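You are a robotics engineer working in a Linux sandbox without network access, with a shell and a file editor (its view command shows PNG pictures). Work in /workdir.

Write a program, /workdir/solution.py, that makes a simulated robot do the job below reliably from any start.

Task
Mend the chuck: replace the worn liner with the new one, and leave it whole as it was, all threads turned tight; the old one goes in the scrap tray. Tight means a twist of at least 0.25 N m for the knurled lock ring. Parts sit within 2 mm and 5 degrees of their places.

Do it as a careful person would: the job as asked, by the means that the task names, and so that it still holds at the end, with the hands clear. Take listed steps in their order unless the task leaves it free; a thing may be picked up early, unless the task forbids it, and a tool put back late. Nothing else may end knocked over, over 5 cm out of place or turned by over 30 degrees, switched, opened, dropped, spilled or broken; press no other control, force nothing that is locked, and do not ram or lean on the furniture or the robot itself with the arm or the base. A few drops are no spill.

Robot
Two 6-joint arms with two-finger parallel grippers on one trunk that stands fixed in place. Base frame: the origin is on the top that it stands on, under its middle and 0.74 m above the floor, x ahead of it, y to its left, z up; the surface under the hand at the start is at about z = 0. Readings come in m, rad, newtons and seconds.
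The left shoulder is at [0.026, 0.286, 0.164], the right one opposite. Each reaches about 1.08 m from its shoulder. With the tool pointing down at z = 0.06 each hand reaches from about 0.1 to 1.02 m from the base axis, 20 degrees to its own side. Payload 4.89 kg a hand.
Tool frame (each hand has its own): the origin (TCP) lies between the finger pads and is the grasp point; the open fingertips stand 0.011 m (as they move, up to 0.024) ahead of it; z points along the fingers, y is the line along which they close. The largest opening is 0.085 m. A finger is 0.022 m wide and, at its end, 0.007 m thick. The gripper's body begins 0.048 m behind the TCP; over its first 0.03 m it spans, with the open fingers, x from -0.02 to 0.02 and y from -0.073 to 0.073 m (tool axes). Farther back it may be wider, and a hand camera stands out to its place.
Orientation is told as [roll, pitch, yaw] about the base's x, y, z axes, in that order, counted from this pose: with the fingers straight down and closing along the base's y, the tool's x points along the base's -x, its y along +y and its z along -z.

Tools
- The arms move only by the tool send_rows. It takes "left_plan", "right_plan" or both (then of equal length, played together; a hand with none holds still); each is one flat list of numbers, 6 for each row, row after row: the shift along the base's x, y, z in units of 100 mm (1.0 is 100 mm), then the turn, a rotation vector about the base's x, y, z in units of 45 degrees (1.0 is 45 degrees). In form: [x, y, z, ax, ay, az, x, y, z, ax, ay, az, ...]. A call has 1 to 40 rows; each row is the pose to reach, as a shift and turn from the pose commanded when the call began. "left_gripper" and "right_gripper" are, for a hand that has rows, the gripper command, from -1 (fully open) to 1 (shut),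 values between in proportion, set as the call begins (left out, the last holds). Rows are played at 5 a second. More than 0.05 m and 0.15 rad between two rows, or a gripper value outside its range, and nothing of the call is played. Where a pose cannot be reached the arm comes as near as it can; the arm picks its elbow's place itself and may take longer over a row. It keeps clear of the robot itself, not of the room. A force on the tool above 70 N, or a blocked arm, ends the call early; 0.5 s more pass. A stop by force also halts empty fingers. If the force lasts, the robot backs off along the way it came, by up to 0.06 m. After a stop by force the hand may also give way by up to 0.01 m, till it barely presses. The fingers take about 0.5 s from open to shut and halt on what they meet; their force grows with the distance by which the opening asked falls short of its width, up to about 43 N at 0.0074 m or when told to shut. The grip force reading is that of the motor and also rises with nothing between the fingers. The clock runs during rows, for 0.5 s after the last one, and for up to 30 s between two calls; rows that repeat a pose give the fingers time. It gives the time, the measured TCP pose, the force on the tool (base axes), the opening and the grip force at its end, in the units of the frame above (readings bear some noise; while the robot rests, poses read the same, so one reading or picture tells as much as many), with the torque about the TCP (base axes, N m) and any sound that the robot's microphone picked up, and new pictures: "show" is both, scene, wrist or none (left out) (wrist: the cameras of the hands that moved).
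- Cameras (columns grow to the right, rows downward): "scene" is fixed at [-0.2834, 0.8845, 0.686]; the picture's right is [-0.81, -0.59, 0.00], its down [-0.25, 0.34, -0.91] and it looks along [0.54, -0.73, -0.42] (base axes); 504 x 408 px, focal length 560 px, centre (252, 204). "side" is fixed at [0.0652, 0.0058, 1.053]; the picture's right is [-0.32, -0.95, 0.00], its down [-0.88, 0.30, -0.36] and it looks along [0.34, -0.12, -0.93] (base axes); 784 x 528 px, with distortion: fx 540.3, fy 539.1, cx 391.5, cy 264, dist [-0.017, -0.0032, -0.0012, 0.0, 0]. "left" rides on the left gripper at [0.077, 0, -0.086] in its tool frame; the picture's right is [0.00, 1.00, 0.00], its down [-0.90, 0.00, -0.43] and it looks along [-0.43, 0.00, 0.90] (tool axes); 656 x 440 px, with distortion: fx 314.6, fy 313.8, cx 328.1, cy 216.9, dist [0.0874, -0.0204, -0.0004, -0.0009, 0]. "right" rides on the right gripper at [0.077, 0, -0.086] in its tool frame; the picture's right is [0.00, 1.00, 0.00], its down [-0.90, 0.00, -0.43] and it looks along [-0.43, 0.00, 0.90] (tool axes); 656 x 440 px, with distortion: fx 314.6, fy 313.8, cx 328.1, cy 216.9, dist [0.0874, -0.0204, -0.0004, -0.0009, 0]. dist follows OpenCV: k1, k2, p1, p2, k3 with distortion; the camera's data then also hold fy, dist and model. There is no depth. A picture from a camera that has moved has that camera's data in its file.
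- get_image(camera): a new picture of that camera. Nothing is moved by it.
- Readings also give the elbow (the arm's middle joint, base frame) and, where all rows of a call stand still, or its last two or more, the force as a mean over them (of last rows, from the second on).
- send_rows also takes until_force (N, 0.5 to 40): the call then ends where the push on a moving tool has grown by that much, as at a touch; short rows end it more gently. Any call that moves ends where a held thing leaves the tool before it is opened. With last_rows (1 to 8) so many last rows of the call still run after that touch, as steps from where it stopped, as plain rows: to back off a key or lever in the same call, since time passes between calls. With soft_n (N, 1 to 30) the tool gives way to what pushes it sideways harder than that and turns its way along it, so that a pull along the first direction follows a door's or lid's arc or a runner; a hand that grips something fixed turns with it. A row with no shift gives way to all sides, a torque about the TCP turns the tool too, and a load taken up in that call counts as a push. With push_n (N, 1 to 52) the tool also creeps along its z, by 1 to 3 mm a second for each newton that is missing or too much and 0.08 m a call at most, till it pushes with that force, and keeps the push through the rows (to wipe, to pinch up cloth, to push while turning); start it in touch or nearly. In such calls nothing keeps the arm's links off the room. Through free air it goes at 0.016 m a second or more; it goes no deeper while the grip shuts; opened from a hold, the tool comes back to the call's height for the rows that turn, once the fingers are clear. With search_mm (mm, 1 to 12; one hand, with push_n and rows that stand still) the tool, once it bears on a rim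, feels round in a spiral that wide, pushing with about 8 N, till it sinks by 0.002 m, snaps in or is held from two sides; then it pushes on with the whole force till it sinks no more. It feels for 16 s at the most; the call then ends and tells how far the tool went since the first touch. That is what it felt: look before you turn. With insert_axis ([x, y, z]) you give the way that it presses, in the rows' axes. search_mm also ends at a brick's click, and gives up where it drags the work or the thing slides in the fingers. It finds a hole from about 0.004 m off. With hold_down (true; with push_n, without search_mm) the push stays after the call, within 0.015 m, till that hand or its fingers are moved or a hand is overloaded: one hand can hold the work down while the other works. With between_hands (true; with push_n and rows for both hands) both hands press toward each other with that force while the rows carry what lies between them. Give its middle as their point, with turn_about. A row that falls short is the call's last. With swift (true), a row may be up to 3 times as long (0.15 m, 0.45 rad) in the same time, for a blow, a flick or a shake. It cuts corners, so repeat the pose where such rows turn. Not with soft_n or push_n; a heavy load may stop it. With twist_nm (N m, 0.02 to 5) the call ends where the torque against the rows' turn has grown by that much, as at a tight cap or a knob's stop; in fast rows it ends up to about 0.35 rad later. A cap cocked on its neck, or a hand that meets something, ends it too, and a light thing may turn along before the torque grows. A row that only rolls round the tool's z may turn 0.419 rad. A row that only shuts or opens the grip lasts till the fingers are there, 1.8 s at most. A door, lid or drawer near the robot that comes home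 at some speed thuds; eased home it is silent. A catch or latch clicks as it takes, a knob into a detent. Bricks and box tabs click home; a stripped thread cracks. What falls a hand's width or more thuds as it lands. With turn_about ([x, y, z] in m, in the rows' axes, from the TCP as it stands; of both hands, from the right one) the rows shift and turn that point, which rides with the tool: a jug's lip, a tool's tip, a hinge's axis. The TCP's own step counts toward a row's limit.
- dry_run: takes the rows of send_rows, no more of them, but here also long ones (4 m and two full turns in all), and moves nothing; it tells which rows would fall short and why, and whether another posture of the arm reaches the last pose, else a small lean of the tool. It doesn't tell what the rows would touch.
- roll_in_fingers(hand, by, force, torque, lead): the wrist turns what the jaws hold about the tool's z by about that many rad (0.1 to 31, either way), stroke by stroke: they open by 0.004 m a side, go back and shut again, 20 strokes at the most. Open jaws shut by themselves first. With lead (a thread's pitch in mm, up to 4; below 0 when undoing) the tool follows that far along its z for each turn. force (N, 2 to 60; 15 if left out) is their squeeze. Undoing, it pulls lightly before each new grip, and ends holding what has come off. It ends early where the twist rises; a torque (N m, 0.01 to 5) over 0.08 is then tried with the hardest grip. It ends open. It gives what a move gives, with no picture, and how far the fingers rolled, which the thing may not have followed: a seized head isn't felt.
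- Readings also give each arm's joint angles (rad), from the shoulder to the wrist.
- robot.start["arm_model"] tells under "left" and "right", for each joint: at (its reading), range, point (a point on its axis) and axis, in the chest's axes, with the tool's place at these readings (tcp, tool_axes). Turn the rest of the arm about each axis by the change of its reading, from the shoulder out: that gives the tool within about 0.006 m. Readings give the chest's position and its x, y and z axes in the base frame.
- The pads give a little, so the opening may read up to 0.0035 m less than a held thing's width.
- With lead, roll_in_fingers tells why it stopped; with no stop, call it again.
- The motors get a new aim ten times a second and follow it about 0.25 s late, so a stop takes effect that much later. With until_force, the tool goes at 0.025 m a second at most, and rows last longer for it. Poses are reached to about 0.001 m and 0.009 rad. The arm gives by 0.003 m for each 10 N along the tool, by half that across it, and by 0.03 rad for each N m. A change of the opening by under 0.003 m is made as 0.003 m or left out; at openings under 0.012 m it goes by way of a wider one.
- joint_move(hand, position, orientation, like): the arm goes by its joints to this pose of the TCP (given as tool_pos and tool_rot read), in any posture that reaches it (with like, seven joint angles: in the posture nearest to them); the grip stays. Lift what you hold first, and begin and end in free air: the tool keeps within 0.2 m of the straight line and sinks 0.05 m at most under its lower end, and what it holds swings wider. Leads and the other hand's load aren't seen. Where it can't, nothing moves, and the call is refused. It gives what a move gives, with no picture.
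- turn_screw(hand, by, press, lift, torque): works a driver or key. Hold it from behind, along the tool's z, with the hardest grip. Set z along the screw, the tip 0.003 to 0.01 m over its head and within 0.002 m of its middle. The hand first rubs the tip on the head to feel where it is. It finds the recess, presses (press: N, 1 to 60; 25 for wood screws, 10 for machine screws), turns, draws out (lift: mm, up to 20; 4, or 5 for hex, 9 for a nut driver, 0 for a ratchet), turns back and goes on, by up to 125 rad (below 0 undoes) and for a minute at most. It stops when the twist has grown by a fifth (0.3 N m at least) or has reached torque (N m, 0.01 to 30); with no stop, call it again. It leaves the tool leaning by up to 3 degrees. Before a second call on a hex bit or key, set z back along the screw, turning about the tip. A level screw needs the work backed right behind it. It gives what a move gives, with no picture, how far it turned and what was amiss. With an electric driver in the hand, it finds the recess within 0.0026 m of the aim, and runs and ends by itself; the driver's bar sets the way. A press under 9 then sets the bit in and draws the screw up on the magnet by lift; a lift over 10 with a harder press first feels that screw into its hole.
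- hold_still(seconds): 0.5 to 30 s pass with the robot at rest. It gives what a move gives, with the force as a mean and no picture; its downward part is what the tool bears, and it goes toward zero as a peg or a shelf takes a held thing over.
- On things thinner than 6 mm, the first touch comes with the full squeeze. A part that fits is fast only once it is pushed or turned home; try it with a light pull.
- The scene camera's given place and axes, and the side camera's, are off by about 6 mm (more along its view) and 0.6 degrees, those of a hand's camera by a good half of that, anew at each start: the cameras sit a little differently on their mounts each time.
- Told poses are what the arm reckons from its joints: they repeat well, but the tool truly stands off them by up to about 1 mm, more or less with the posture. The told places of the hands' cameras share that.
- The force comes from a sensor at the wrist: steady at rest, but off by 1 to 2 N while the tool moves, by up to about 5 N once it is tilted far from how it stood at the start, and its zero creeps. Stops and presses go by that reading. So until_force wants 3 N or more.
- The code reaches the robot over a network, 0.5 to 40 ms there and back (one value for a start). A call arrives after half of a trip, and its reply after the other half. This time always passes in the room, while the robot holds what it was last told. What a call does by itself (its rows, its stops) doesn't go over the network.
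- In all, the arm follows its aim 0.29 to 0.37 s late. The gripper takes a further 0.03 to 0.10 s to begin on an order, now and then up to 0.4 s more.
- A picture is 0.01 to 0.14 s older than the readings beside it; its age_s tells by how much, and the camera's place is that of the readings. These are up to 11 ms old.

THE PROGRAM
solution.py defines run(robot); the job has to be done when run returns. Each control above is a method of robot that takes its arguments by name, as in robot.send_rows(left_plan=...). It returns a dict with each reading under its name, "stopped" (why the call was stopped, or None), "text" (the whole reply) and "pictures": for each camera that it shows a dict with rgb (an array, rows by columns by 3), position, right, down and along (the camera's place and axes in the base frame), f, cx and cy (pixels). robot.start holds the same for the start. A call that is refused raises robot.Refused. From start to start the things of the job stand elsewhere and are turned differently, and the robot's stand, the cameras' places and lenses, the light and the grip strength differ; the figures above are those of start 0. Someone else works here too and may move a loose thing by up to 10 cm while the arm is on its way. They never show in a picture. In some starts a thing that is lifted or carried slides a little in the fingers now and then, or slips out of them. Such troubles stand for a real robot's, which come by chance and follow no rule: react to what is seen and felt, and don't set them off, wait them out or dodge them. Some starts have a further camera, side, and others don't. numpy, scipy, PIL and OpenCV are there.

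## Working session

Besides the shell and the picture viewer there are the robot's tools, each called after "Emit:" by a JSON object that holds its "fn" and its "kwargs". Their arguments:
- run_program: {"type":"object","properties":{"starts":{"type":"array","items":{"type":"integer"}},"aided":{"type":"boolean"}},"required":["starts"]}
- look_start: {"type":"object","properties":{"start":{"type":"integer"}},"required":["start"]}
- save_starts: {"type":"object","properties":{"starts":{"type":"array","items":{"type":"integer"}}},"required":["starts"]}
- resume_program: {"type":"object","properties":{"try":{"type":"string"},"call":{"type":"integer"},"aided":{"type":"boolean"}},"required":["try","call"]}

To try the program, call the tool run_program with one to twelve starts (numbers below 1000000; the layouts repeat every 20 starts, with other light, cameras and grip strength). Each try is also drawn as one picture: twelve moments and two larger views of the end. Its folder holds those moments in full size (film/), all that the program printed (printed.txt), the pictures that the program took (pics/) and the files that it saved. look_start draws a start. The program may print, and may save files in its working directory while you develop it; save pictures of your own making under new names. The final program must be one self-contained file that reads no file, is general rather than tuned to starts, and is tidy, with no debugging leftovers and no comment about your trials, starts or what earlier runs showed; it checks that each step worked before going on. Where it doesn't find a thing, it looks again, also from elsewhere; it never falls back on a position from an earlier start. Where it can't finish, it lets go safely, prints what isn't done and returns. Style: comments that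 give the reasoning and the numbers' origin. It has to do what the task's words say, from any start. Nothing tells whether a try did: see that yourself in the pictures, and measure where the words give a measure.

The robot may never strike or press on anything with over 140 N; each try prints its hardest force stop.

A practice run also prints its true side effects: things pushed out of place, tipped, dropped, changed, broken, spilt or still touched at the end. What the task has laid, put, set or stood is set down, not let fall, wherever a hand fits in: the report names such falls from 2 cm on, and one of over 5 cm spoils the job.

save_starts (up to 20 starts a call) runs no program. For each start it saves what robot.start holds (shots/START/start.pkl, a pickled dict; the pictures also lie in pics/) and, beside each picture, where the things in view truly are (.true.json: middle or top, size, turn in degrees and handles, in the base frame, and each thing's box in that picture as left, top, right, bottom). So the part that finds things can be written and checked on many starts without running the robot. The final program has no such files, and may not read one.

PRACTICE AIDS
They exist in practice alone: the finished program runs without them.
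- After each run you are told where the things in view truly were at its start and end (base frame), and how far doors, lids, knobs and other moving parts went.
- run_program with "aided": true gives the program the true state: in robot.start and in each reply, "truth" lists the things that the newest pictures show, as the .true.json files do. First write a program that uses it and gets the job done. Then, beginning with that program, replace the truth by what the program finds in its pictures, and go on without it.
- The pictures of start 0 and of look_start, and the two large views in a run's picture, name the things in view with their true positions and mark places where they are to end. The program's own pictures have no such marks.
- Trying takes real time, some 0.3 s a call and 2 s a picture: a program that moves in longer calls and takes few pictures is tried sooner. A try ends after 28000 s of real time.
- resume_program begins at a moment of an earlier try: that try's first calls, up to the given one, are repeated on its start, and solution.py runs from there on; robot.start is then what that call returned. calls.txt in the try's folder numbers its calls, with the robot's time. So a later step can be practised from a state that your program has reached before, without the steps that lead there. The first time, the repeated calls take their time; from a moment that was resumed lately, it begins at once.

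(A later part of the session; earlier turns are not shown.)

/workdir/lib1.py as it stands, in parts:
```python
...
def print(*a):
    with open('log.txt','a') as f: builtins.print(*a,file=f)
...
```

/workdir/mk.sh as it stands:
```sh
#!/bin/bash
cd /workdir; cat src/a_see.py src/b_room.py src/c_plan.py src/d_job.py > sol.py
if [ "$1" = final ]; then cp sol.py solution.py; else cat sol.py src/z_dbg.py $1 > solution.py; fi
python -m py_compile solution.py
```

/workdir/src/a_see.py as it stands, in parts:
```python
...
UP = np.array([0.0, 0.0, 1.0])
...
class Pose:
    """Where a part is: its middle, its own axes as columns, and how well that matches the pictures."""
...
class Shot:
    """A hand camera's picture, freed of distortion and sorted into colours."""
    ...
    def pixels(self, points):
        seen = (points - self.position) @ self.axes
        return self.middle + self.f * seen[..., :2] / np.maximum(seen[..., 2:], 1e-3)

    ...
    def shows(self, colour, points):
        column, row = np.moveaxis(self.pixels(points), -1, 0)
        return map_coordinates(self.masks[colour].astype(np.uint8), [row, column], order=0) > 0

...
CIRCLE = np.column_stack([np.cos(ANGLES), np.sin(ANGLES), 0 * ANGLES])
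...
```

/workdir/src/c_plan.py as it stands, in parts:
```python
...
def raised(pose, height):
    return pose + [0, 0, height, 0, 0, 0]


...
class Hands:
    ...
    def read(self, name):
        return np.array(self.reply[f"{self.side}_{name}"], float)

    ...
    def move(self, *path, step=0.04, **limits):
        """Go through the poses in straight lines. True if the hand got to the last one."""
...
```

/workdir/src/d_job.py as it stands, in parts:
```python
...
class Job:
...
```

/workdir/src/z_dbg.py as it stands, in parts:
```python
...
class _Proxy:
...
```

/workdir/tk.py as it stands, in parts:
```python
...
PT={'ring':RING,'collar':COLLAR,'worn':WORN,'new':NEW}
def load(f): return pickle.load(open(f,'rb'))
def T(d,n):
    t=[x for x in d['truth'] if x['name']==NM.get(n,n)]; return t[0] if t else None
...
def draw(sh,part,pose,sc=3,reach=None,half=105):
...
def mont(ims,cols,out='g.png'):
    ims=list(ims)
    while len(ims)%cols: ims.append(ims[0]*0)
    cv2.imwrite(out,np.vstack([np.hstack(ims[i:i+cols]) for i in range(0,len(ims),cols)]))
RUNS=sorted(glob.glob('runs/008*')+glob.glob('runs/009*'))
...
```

View /workdir/g.png

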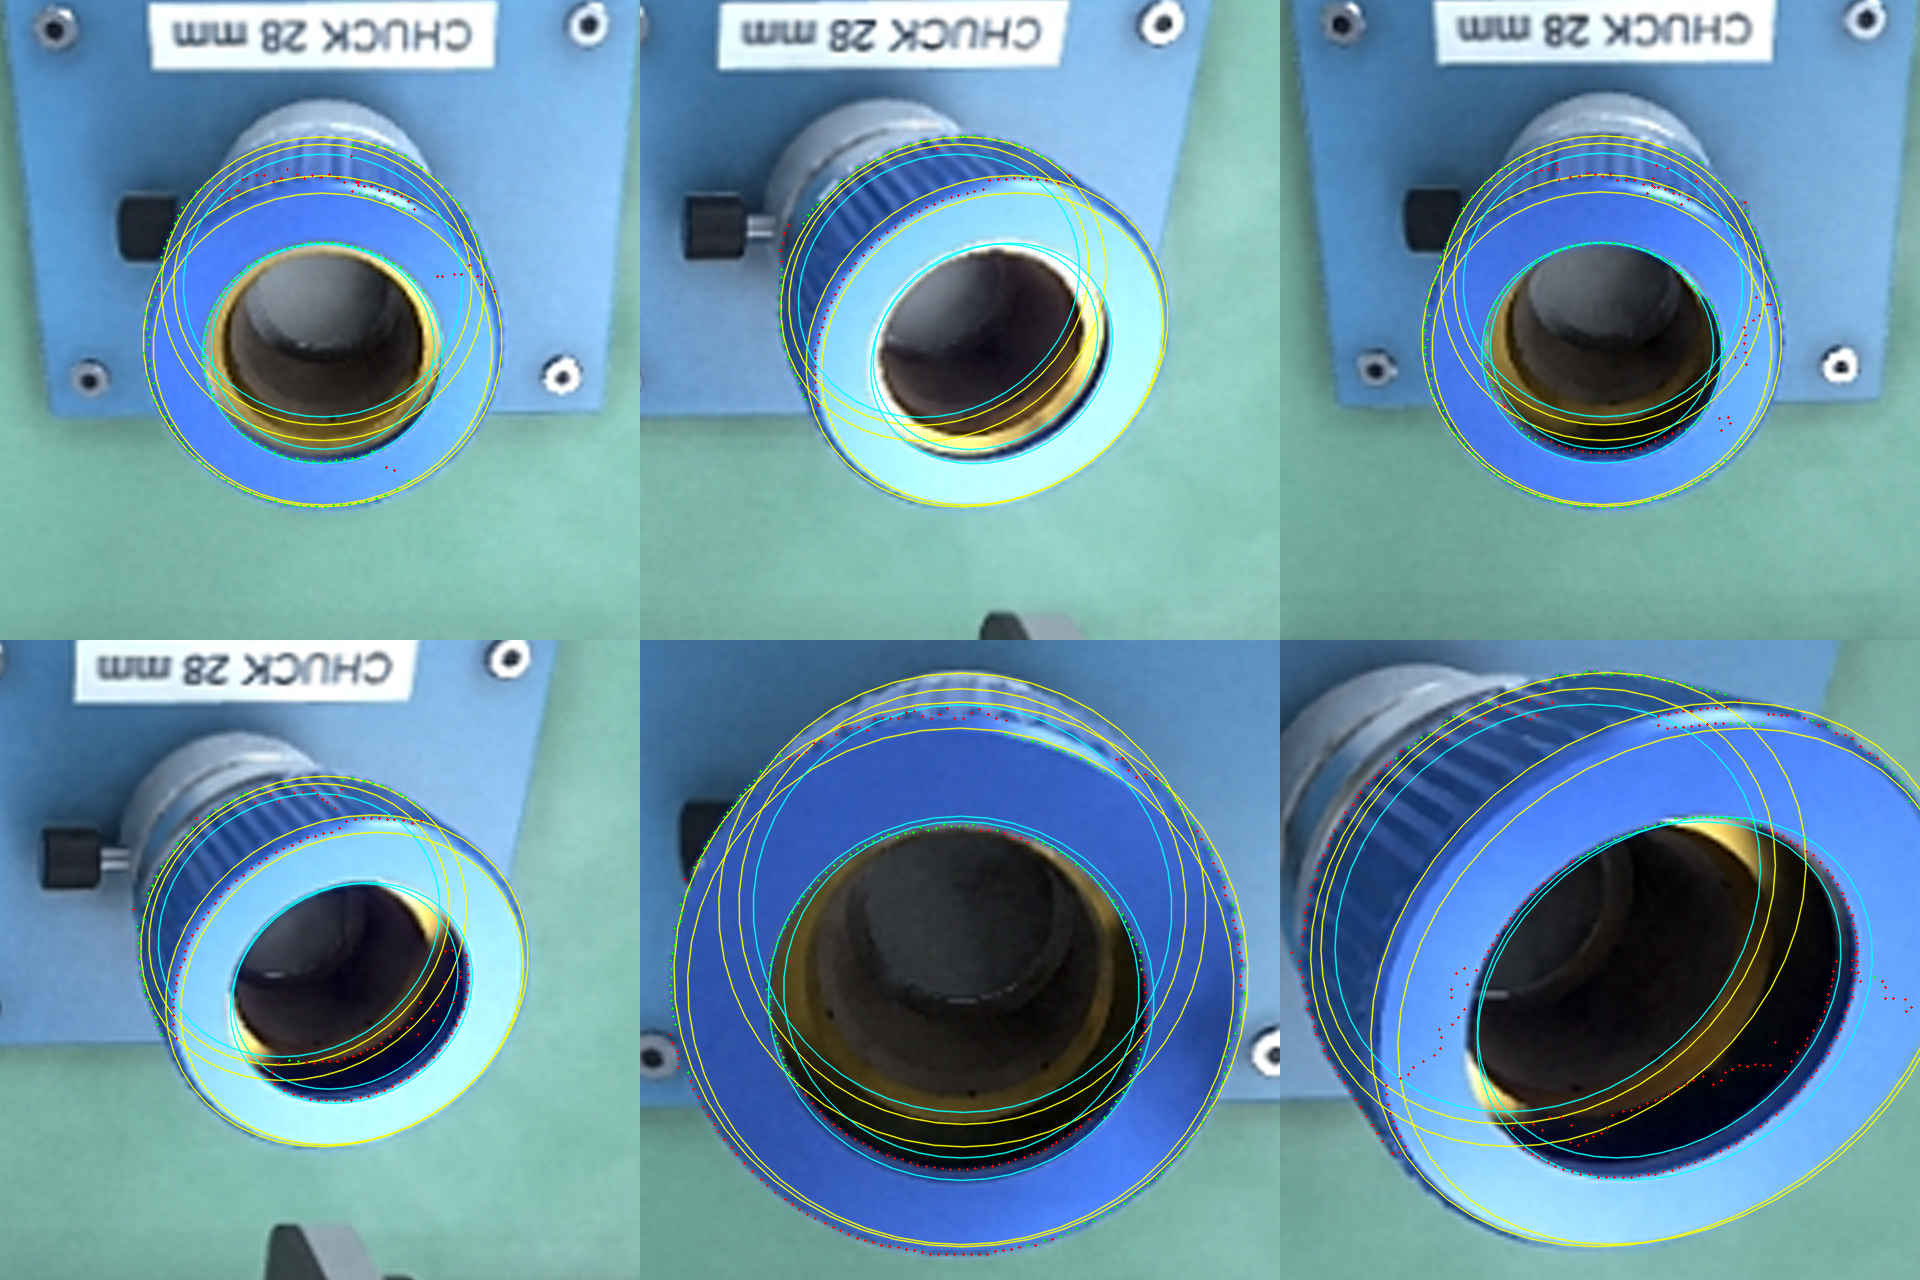

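```bash
cd /workdir && export OMP_NUM_THREADS=1 && cat > f7.py <<'E'
from tk import *
cal=load('cal2.pkl'); out=[]
for run in RUNS:
    for f in sorted(glob.glob(run+'/p*_cal_*.pkl')+glob.glob(run+'/p*_ring*.pkl')+glob.glob(run+'/p*collar*.pkl')):
        d=load(f); part='collar' if 'collar' in f else 'ring'; P=PT[part]; t=T(d,part)
        if t is None or 'far' in f: continue
        m,C,off=cal[run,d['hand']]; sh=Shot(d['pic'],m); c=np.array(t['centre'])+off
        pts=np.vstack([c+CIRCLE*r+UP*P.half for r in ((.021,.023,.025) if part=='ring' else (.018,.02,.0215))])
        cov=sh.shows(P.colour,pts).mean(); u=np.round(sh.pixels(pts)).astype(int).clip(0,[655,439]); col=sh.rgb[u[:,1],u[:,0]][~sh.shows(P.colour,pts)]
        out.append((cov,f,np.median(col,0) if len(col) else None,c,m,part))
for part in ('ring','collar'):
    o=sorted([x for x in out if x[5]==part],key=lambda x:x[0]); cv=np.array([x[0] for x in o]); print(part,len(o),[(cv<t).sum() for t in (.2,.5,.7,.9)])
    ims=[]
    for cov,f,col,c,m,_ in o[:(24 if part=='ring' else 12)]:
        print('%.2f'%cov,f[9:],col); ims.append(draw(Shot(load(f)['pic'],m),PT[part],Pose(c,np.eye(3)),2,half=80))
    mont(ims,6,f'fit_{part}.png')
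cv2.imwrite('g.png',np.vstack([cv2.imread('fit_ring.png'),cv2.imread('fit_collar.png')]))
E
python f7.py
```

```text
ring 404 [np.int64(0), np.int64(5), np.int64(12), np.int64(48)]
0.40 start0/p07_cal_right.pkl [128. 187. 255.]
0.40 start3/p07_cal_right.pkl [140.5 187.5 247. ]
0.44 start15/p07_cal_right.pkl [132.5 188.  255. ]
0.44 start3/p09_cal_right.pkl [112.5 155.  227. ]
0.47 start0/p16_cal_left.pkl [149. 225. 255.]
0.60 start19/p07_cal_right.pkl [132. 179. 242.]
0.62 start8/p07_cal_right.pkl [132. 181. 247.]
0.63 start8/p16_cal_left.pkl [138. 200. 255.]
0.64 start2/p60_near_ring.pkl [32.5 41.5 43. ]
0.65 start17/p07_cal_right.pkl [136. 197. 255.]
0.67 start15/p08_cal_right.pkl [101.5 160.5 255. ]
0.67 start3/p16_cal_left.pkl [120.5 179.  254. ]
0.70 start15/p09_cal_right.pkl [123. 181. 255.]
0.72 start15/p16_cal_left.pkl [125. 178. 254.]
0.72 start18/p07_cal_right.pkl [140. 192. 255.]
0.75 start19/p16_cal_left.pkl [144.5 195.  254. ]
0.76 start10/p07_cal_right.pkl [117. 162. 235.]
0.76 start15/p05_cal_right.pkl [122.5 186.  255. ]
0.77 start19/p64_at_ring.pkl [129. 171. 249.]
0.78 start18/p16_cal_left.pkl [137. 196. 255.]
0.78 start19/p22_held_ring_over.pkl [144. 185. 253.]
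0.78 start9/p60_near_ring.pkl [36. 43. 39.]
0.78 start0/p20_cal_left.pkl [114. 181. 255.]
0.78 start15/p10_cal_right.pkl [113. 171. 255.]
collar 213 [np.int64(0), np.int64(0), np.int64(0), np.int64(12)]
0.71 start16/p29_held_collar_over.pkl [83. 79. 54.]
0.75 start19/p52_at_collar.pkl [255.  255.  219.5]
0.78 start19/p27_at_collar.pkl [254. 254. 217.]
0.84 start17/p52_at_collar.pkl [255. 255. 187.]
0.84 start3/p52_at_collar.pkl [238. 253. 197.]
0.85 start0/p52_at_collar.pkl [255.  254.5 199.5]
0.86 start19/p56_held_collar_in.pkl [253.5 253.  162.5]
0.86 start18/p52_at_collar.pkl [255.  255.  176.5]
0.88 start19/p57_seated_collar.pkl [255. 255. 174.]
0.88 start10/p52_at_collar.pkl [231. 233. 164.]
0.89 start19/p28_held_collar_lift.pkl [255. 254. 186.]
0.89 start0/p51_near_collar.pkl [255.  255.  185.5]
```

View /workdir/g.png

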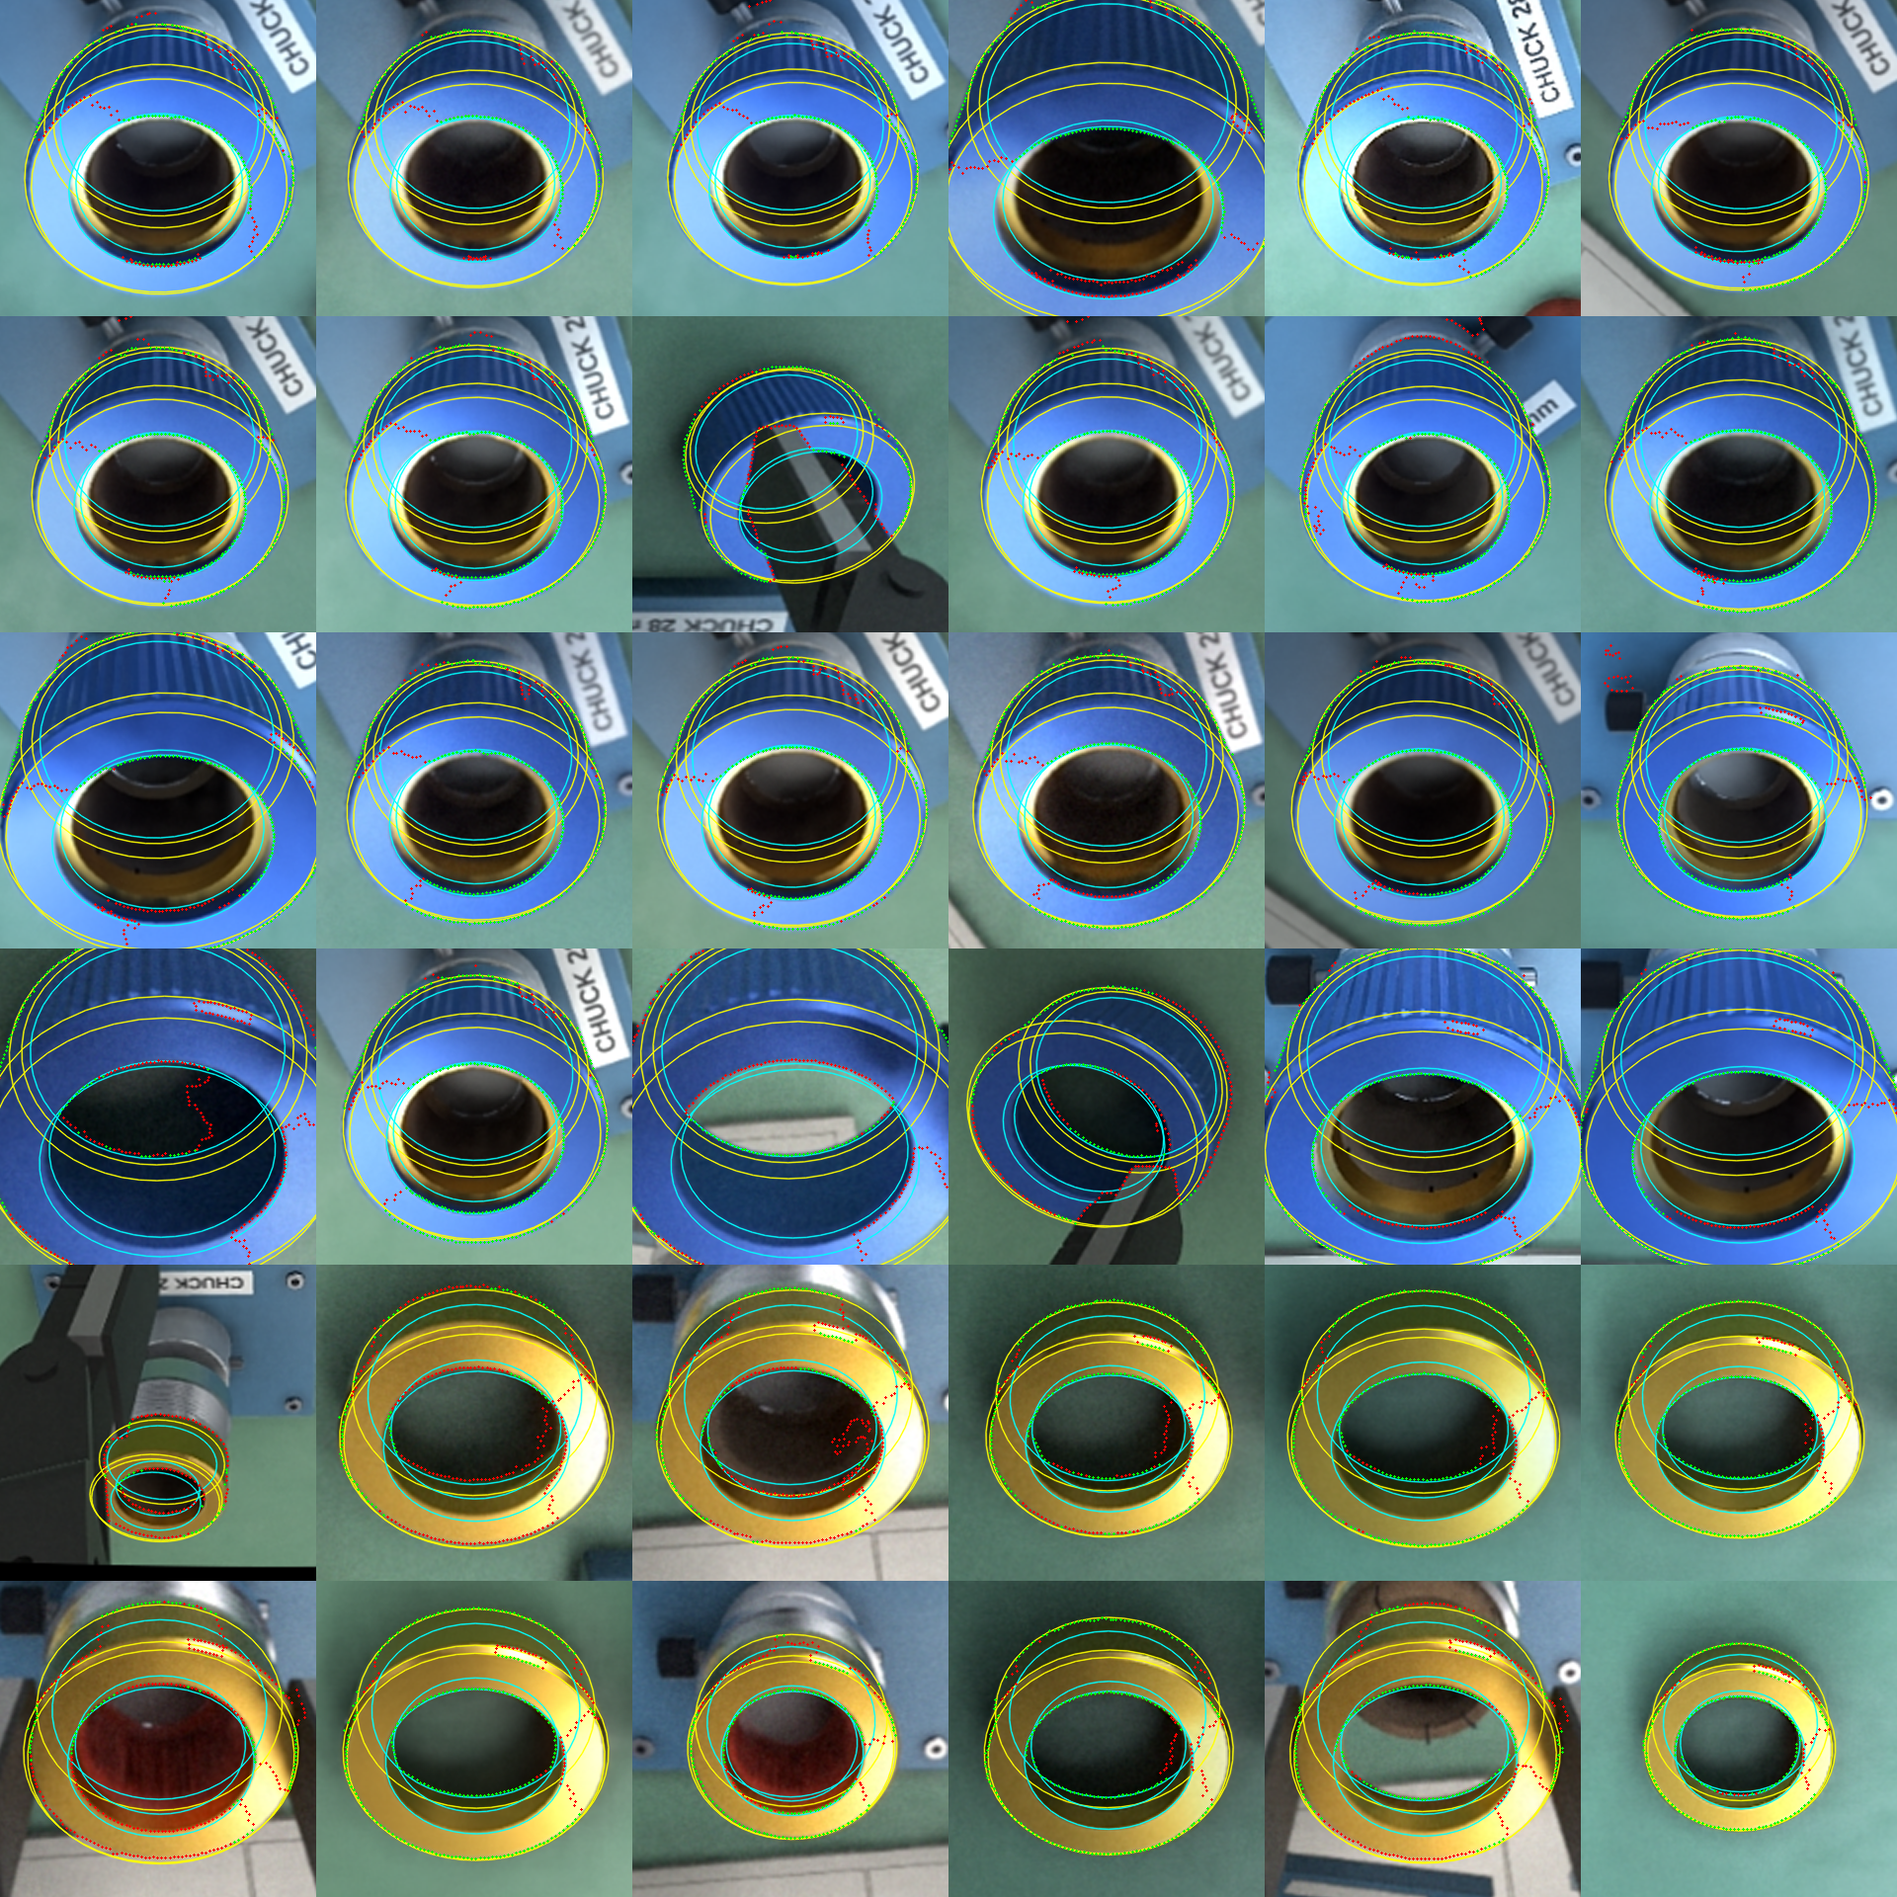

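```bash
cd /workdir && cat > src/x1.py <<'E'

def run(robot):
    j=Job(_Proxy(robot)); h=j.hands
    def rep(tag):
        t=[x for x in robot.get_image(camera='left')['truth'] if 'ring' in x['name']]
        print(tag,h.reply['t'],h.pose,h.opening,h.read('grasp_force'),h.read('contact_force'),(h.reply['stopped'] or '')[:60],t and (t[0]['centre'],t[0]['tilt'],t[0].get('yaw')))
    rep('start')
    h.move(raised(h.pose,0.03),step=0.01); rep('plain lift')
    h.move(raised(h.pose,0.03),step=0.01); rep('plain lift')
E
./mk.sh src/x1.py
```

```text
(no output)
```

Emit:
{"fn": "resume_program", "kwargs": {"try": "010_start0", "call": 47, "aided": true}}

```text
start 0: the program ran to its end; ended at 188 s after 5 calls; force stops 0; side effects: none; picture: runs/011_start0/film.png
truly, at the start (base frame, m): new liner middle [0.352, 0.097, 0.012], turned -57.0 degrees; brass collar middle [0.36, -0.05, 0.079], turned -90.0 degrees; knurled lock ring middle [0.36, -0.05, 0.075], turned -90.0 degrees; worn liner middle [0.36, -0.05, 0.07], turned -90.0 degrees; scrap tray top [0.263, -0.264, 0.004], turned -73.0 degrees; leaflet middle [0.586, 0.064, 0.133], turned -90.0 degrees; lotion bottle middle [0.67, -0.52, 0.072], turned -110.0 degrees; lotion bottle middle [0.71, -0.595, 0.072], turned -96.0 degrees; lotion bottle middle [0.64, -0.65, 0.072], turned -82.0 degrees
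truly, at the end (base frame, m): new liner middle [0.352, 0.097, 0.012], turned -57.0 degrees; brass collar middle [0.36, -0.05, 0.079], turned -90.0 degrees; knurled lock ring middle [0.36, -0.05, 0.081], turned 20.0 degrees; worn liner middle [0.36, -0.05, 0.07], turned -90.0 degrees; scrap tray top [0.263, -0.264, 0.004], turned -73.0 degrees; leaflet middle [0.586, 0.064, 0.133], turned -90.0 degrees; scrap tray middle [0.263, -0.264, 0.018], turned -73.0 degrees; lotion bottle middle [0.67, -0.52, 0.072], turned -110.0 degrees; lotion bottle middle [0.64, -0.65, 0.072], turned -82.0 degrees
start 184.5 [ 0.3605 -0.0499  0.0962  0.002  -0.002   1.913 ] 0.058 42.2 [-0.6 -0.3 -0.5] it has come off its thread and is still held ([0.36, -0.05, 0.087], 0, 20.0)
plain lift 186.1 [ 0.3603 -0.0503  0.1262  0.      0.      1.913 ] 0.0 20.2 [ 0.2 -0.4  0.1] stopped in row 4 (left hand): the held thing left the tool;  ([0.36, -0.05, 0.081], 0, 20.0)
plain lift 187.6 [ 0.3603 -0.0503  0.1559  0.002  -0.002   1.913 ] 0.0 35.1 [ 0.  -0.1 -0.8]  ([0.36, -0.05, 0.081], 0, 20.0)
```

```bash
cd /workdir && cat mk.sh && wc -l src/*.py && cat src/a_see.py
```

```text
#!/bin/bash
cd /workdir; cat src/a_see.py src/b_room.py src/c_plan.py src/d_job.py > sol.py
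if [ "$1" = final ]; then cp sol.py solution.py; else cat sol.py src/z_dbg.py $1 > solution.py; fi
python -m py_compile solution.py
  276 src/a_see.py
   78 src/b_room.py
  203 src/c_plan.py
  503 src/d_job.py
    9 src/x1.py
   77 src/z_dbg.py
 1146 total
from dataclasses import dataclass

import cv2
import numpy as np
from scipy.ndimage import distance_transform_edt, map_coordinates
from scipy.spatial.transform import Rotation

UP = np.array([0.0, 0.0, 1.0])


class Unfinished(Exception):
    """The job cannot go on; the text says why."""


# ---------------------------------------------------------------- the things

@dataclass(frozen=True)
class Part:
    """A turned part. Its profiles are (radius, height over its middle) in mm, top first."""
    name: str
    colour: str
    outside: tuple
    bore: tuple
    seat: float      # height of its middle once it is laid on the chuck
    depth: float     # how far ahead of the TCP its middle is held
    squeeze: float   # the opening asked for in order to hold it
    soft: bool = False

    @property
    def radius(self):
        return max(r for r, _ in self.outside) / 1000

    @property
    def half(self):
        return self.outside[0][1] / 1000


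LINER_OUTSIDE = ((18.5, 12), (19.7, 10.6), (19.7, -10.6), (18.5, -12))
LINER_BORE = ((15.5, 12), (14.3, 10), (14.3, -10), (15.5, -12))
RING = Part("lock ring", "blue", ((26.7, 15), (28.6, 12.3), (28.6, -12.3), (26.7, -15)),
            ((18.9, 15), (17.8, 12), (25, -15)), 0.081, 0.008, 0.050)
COLLAR = Part("collar", "yellow", ((23.1, 7.7), (24, 6.6), (24, -7.7)),
              ((16.2, 7.7), (15.4, 2.7), (21, -7.7)), 0.0787, 0.0155, 0.043)
WORN = Part("worn liner", "brown", LINER_OUTSIDE, LINER_BORE, 0.070, 0.022, 0.033, True)
NEW = Part("new liner", "red", LINER_OUTSIDE, LINER_BORE, 0.070, 0.022, 0.033, True)
RING_TIGHT = 0.075
TRAY = np.array([0.120, 0.100, 0.035])
TRAY_FLOOR = 0.004
LEAFLET = np.array([0.135, 0.420, 0.265])


@dataclass
class Pose:
    """Where a part is: its middle, its own axes as columns, and how well that matches the pictures."""
    centre: np.ndarray
    axes: np.ndarray
    match: float = 0.0

    @property
    def axis(self):
        return self.axes[:, 2]

    @property
    def tilt(self):
        return float(np.arccos(np.clip(self.axis[2], -1, 1)))


def turn(vector):
    return Rotation.from_rotvec(vector).as_matrix()


def unit(vector):
    return vector / (np.linalg.norm(vector, axis=-1, keepdims=True) + 1e-12)


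# ---------------------------------------------------------------- seeing

class Shot:
    """A hand camera's picture, freed of distortion and sorted into colours."""

    def __init__(self, picture, mount):
        self.f, self.middle = picture["f"], np.array([picture["cx"], picture["cy"]])
        lens = np.array([[self.f, 0, self.middle[0]], [0, picture.get("fy", self.f), self.middle[1]], [0, 0, 1]])
        ideal = lens.copy()
        ideal[1, 1] = self.f
        self.rgb = cv2.undistort(picture["rgb"], lens, np.array(picture.get("dist", [0.0] * 5)), None, ideal)
        u, _, v = np.linalg.svd(np.column_stack([picture["right"], picture["down"], picture["along"]]))
        self.told = np.array(picture["position"], float), u @ v
        self.remount(mount)

        log = np.log(cv2.GaussianBlur(self.rgb.astype(np.float32), (0, 0), 0.8) + 6)
        red, blue, light = log[..., 0] - log[..., 1], log[..., 2] - log[..., 1], log[..., 1]
        mat = (red < -0.15) & (blue < 0.05) & (blue > -0.35) & (blue - red < 0.4) & (light > 3.7)
        if mat.any():
            red, blue, light = (c - np.median(c[mat]) for c in (red, blue, light))
        self.masks = {
            "mat": (abs(red) < 0.12) & (abs(blue) < 0.11),
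            "blue": (blue - red > 0.56) & (blue > 0.33),
            "yellow": (blue < -0.32) & (red < 0.75),
            "red": (red > 0.75) & (blue > -0.45),
            "brown": (red > 0.36) & (red < 0.62) & (blue > -0.22) & (blue < 0.04),
            "white": (abs(red - 0.28) < 0.14) & (abs(blue - 0.1) < 0.14) & (light > -0.3),
        }

    def remount(self, mount):
        """Correct the told place by a shift and a turn in the camera's own axes."""
        position, axes = self.told
        self.position, self.axes = position + axes @ mount[:3], axes @ turn(mount[3:])

    def pixels(self, points):
        seen = (points - self.position) @ self.axes
        return self.middle + self.f * seen[..., :2] / np.maximum(seen[..., 2:], 1e-3)

    def ray(self, pixels):
        flat = (pixels - self.middle) / self.f
        return unit(np.concatenate([flat, np.ones_like(flat[..., :1])], -1) @ self.axes.T)

    def at_height(self, pixels, height):
        ray = self.ray(pixels)
        return self.position + ray * (height - self.position[2]) / np.minimum(ray[..., 2:], -1e-3)

    def shows(self, colour, points):
        column, row = np.moveaxis(self.pixels(points), -1, 0)
        return map_coordinates(self.masks[colour].astype(np.uint8), [row, column], order=0) > 0

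    def cleaned(self, colour):
        square = np.ones((3, 3), np.uint8)
        mask = cv2.morphologyEx(self.masks[colour].astype(np.uint8), cv2.MORPH_OPEN, square)
        return cv2.morphologyEx(mask, cv2.MORPH_CLOSE, square)

    def blobs(self, colour, without=()):
        """The convex outlines of the patches of one colour, leaving out bodies given as points."""
        mask = self.cleaned(colour)
        for body in without:
            ahead = body[(body - self.position) @ self.axes[:, 2] > 0.02]
            if len(ahead) > 2:
                cv2.fillConvexPoly(mask, np.round(hull(self.pixels(ahead))).astype(np.int32), 0)
        found = cv2.findContours(mask, cv2.RETR_EXTERNAL, cv2.CHAIN_APPROX_NONE)[0]
        return [hull(outline.astype(float)) for outline in found if len(outline) > 30]

    def edges(self, colour, around=None, radius=0.0):
        """Points on the borders of a colour, to a fraction of a pixel, and the borders' outward normals."""
        mask = self.cleaned(colour)
        found = cv2.findContours(mask, cv2.RETR_LIST, cv2.CHAIN_APPROX_NONE)[0]
        points = np.vstack([np.zeros((0, 2), int)] + [c[::2, 0] for c in found if len(c) > 15])
        if around is not None:
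            points = points[self.ray(points) @ unit(around - self.position) > np.cos(np.arctan2(
                radius, np.linalg.norm(around - self.position)))]
        down, right = np.gradient(cv2.GaussianBlur(mask.astype(np.float32), (0, 0), 2.0))
        normals = -unit(np.column_stack([slope[points[:, 1], points[:, 0]] for slope in (right, down)]))
        # A mask's border lies wherever its threshold falls; the true edge is the steepest change near it.
        along = np.arange(-3, 4.01, 0.25)
        column, row = np.moveaxis(points[:, None] + along[:, None] * normals[:, None], -1, 0)
        profile = np.stack([map_coordinates(self.rgb[..., c].astype(np.float32), [row, column], order=1,
                                            mode="nearest") for c in range(3)], -1)
        along = along[2:-2]
        change = np.linalg.norm(profile[:, 4:] - profile[:, :-4], axis=-1) * np.exp(-((along - 0.5) / 3) ** 2)
        peak = np.maximum(change - 0.6 * change.max(1, keepdims=True), 0)
        peak = peak * (abs(along - along[change.argmax(1)][:, None]) < 1.3) + 1e-9
        return points + (peak @ along / peak.sum(1))[:, None] * normals, normals


ANGLES = np.linspace(0, 2 * np.pi, 48, endpoint=False)
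CIRCLE = np.column_stack([np.cos(ANGLES), np.sin(ANGLES), 0 * ANGLES])
NO_MATCH = 50.0   # pixels: the misfit given to an edge that no line of the model can stand for


def circles(profile, pose):
    return pose.centre + np.array([CIRCLE * r + UP * z for r, z in profile]) @ pose.axes.T / 1000


def hull(pixels):
    pixels = pixels.reshape(-1, 2)
    return pixels[cv2.convexHull(pixels.astype(np.float32), returnPoints=False)[:, 0]]


def beyond(polygons, edges, sign=1):
    """How far each edge point lies outside the overlap of convex polygons.

    With sign -1 the overlap is a hole in the colour. An edge that faces the wrong way does not match.
    """
    points, facing = edges
    normals, offsets = [], []
    for corners in polygons:
        normal = unit(np.roll(corners, -1, 0) - corners) @ [[0, -1], [1, 0]]
        normal *= np.sign(np.sum(normal * (corners - corners.mean(0))))
        normals.append(normal)
        offsets.append(np.sum(normal * corners, 1))
    normals = np.vstack(normals)
    distance = points @ normals.T - np.concatenate(offsets)
    agrees = sign * np.sum(normals[distance.argmax(1)] * facing, 1) > 0.6
    return np.where(agrees, distance.max(1), NO_MATCH)


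def misfit(shot, part, pose, edges):
    """Each edge point's distance in pixels from the nearest line along which the part's colour may end.

    These are its silhouette and the gap seen through its bore, and also the two rims of the face
    toward the camera, since walls in shadow lose their colour.
    """
    outside, bore = shot.pixels(circles(part.outside, pose)), shot.pixels(circles(part.bore, pose))
    face = 0 if pose.axis @ (shot.position - pose.centre) > 0 else -1
    lines = np.array([beyond([hull(outside)], edges), beyond([outside[face]], edges),
                      beyond(bore, edges, -1), beyond([bore[face]], edges, -1)])
    return lines[abs(lines).argmin(0), np.arange(lines.shape[1])]


def solve(residuals, spread, scales=(8, 4, 2, 1)):
    """Robust Gauss-Newton from zero, with a Gaussian prior of the given spread on each unknown.

    The scale beyond which a residual counts as a stray edge shrinks from round to round.
    """
    spread = np.array(spread, float)
    x, eye = np.zeros(len(spread)), np.eye(len(spread))
    for scale in np.repeat(scales, 3):
        r = residuals(x * spread)
        slopes = np.column_stack([(residuals((x + 1e-4 * step) * spread) - r) / 1e-4 for step in eye])
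        # Neighbouring edge points share their errors, so each counts as a reading good to 2 pixels.
        weight = (abs(slopes).max(1) < 1000) / (1 + (r / scale) ** 2) ** 1.5 / 2.0 ** 2
        x -= np.linalg.solve(slopes.T @ (slopes * weight[:, None]) + eye, slopes.T @ (weight * r) + x)
    return x * spread


def covered(shot, part, pose):
    """The share of the part's expected picture that has its colour."""
    model = np.zeros(shot.rgb.shape[:2], np.uint8)
    cv2.fillConvexPoly(model, np.round(hull(shot.pixels(circles(part.outside, pose)))).astype(np.int32), 1)
    face = 0 if pose.axis @ (shot.position - pose.centre) > 0 else -1
    cv2.fillConvexPoly(model, np.round(shot.pixels(circles(part.bore, pose)[face])).astype(np.int32), 0)
    return shot.masks[part.colour][model > 0].sum() / max(model.sum(), 1)


def fit(shots, part, guesses, shift, tip, rim=None):
    """The pose that best explains the shots, starting from each guess in turn.

    shift (three values) and tip (two) say how far off a guess may be, along and about its own axes.
    Where the part vanishes behind the given rim, its colour ends at an edge that is not its own.
    """
    reach = 1.2 * np.hypot(part.radius, part.half) + max(shift)
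    edges = []
    for shot in shots:
        found = shot.edges(part.colour, guesses[0].centre, reach)
        own = slice(None) if rim is None else abs(beyond([shot.pixels(rim)], found)) > 3
        edges.append((found[0][own], found[1][own]))
    if min(len(points) for points, _ in edges) < 20:
        return Pose(guesses[0].centre, guesses[0].axes)
    poses = []
    for guess in guesses:
        def moved(x):
            return Pose(guess.centre + guess.axes @ x[:3], turn(guess.axes[:, :2] @ x[3:]) @ guess.axes)

        def residuals(x):
            return np.concatenate([misfit(s, part, moved(x), e) for s, e in zip(shots, edges)])

        x = solve(residuals, list(shift) + list(tip))
        pose = moved(x)
        pose.on_line = np.mean(1 / (1 + (residuals(x) / 1.5) ** 2))
        pose.cover = min(covered(shot, part, pose) for shot in shots)
        pose.match = pose.on_line * min(1.0, pose.cover / 0.6)
        poses.append(pose)
    best = max(poses, key=lambda pose: pose.match)
    return best if best.match > poses[0].match + 0.03 else poses[0]


def calibrate(shots, guess):
    """A hand camera's mounting error and the chuck's axis, from several shots of the mounted ring."""
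    edges = [shot.edges(RING.colour, guess, 0.05) for shot in shots]

    def residuals(x):
        for shot in shots:
            shot.remount(x[:6])
        ring = Pose(guess + [x[6], x[7], 0], np.eye(3))
        return np.concatenate([misfit(s, RING, ring, e) for s, e in zip(shots, edges)])

    x = solve(residuals, [0.003] * 3 + [0.005] * 3 + [0.01] * 2, (16, 8, 4, 2, 1))
    return x[:6], guess + [x[6], x[7], 0], np.mean(abs(residuals(x)) < 1.5)
```

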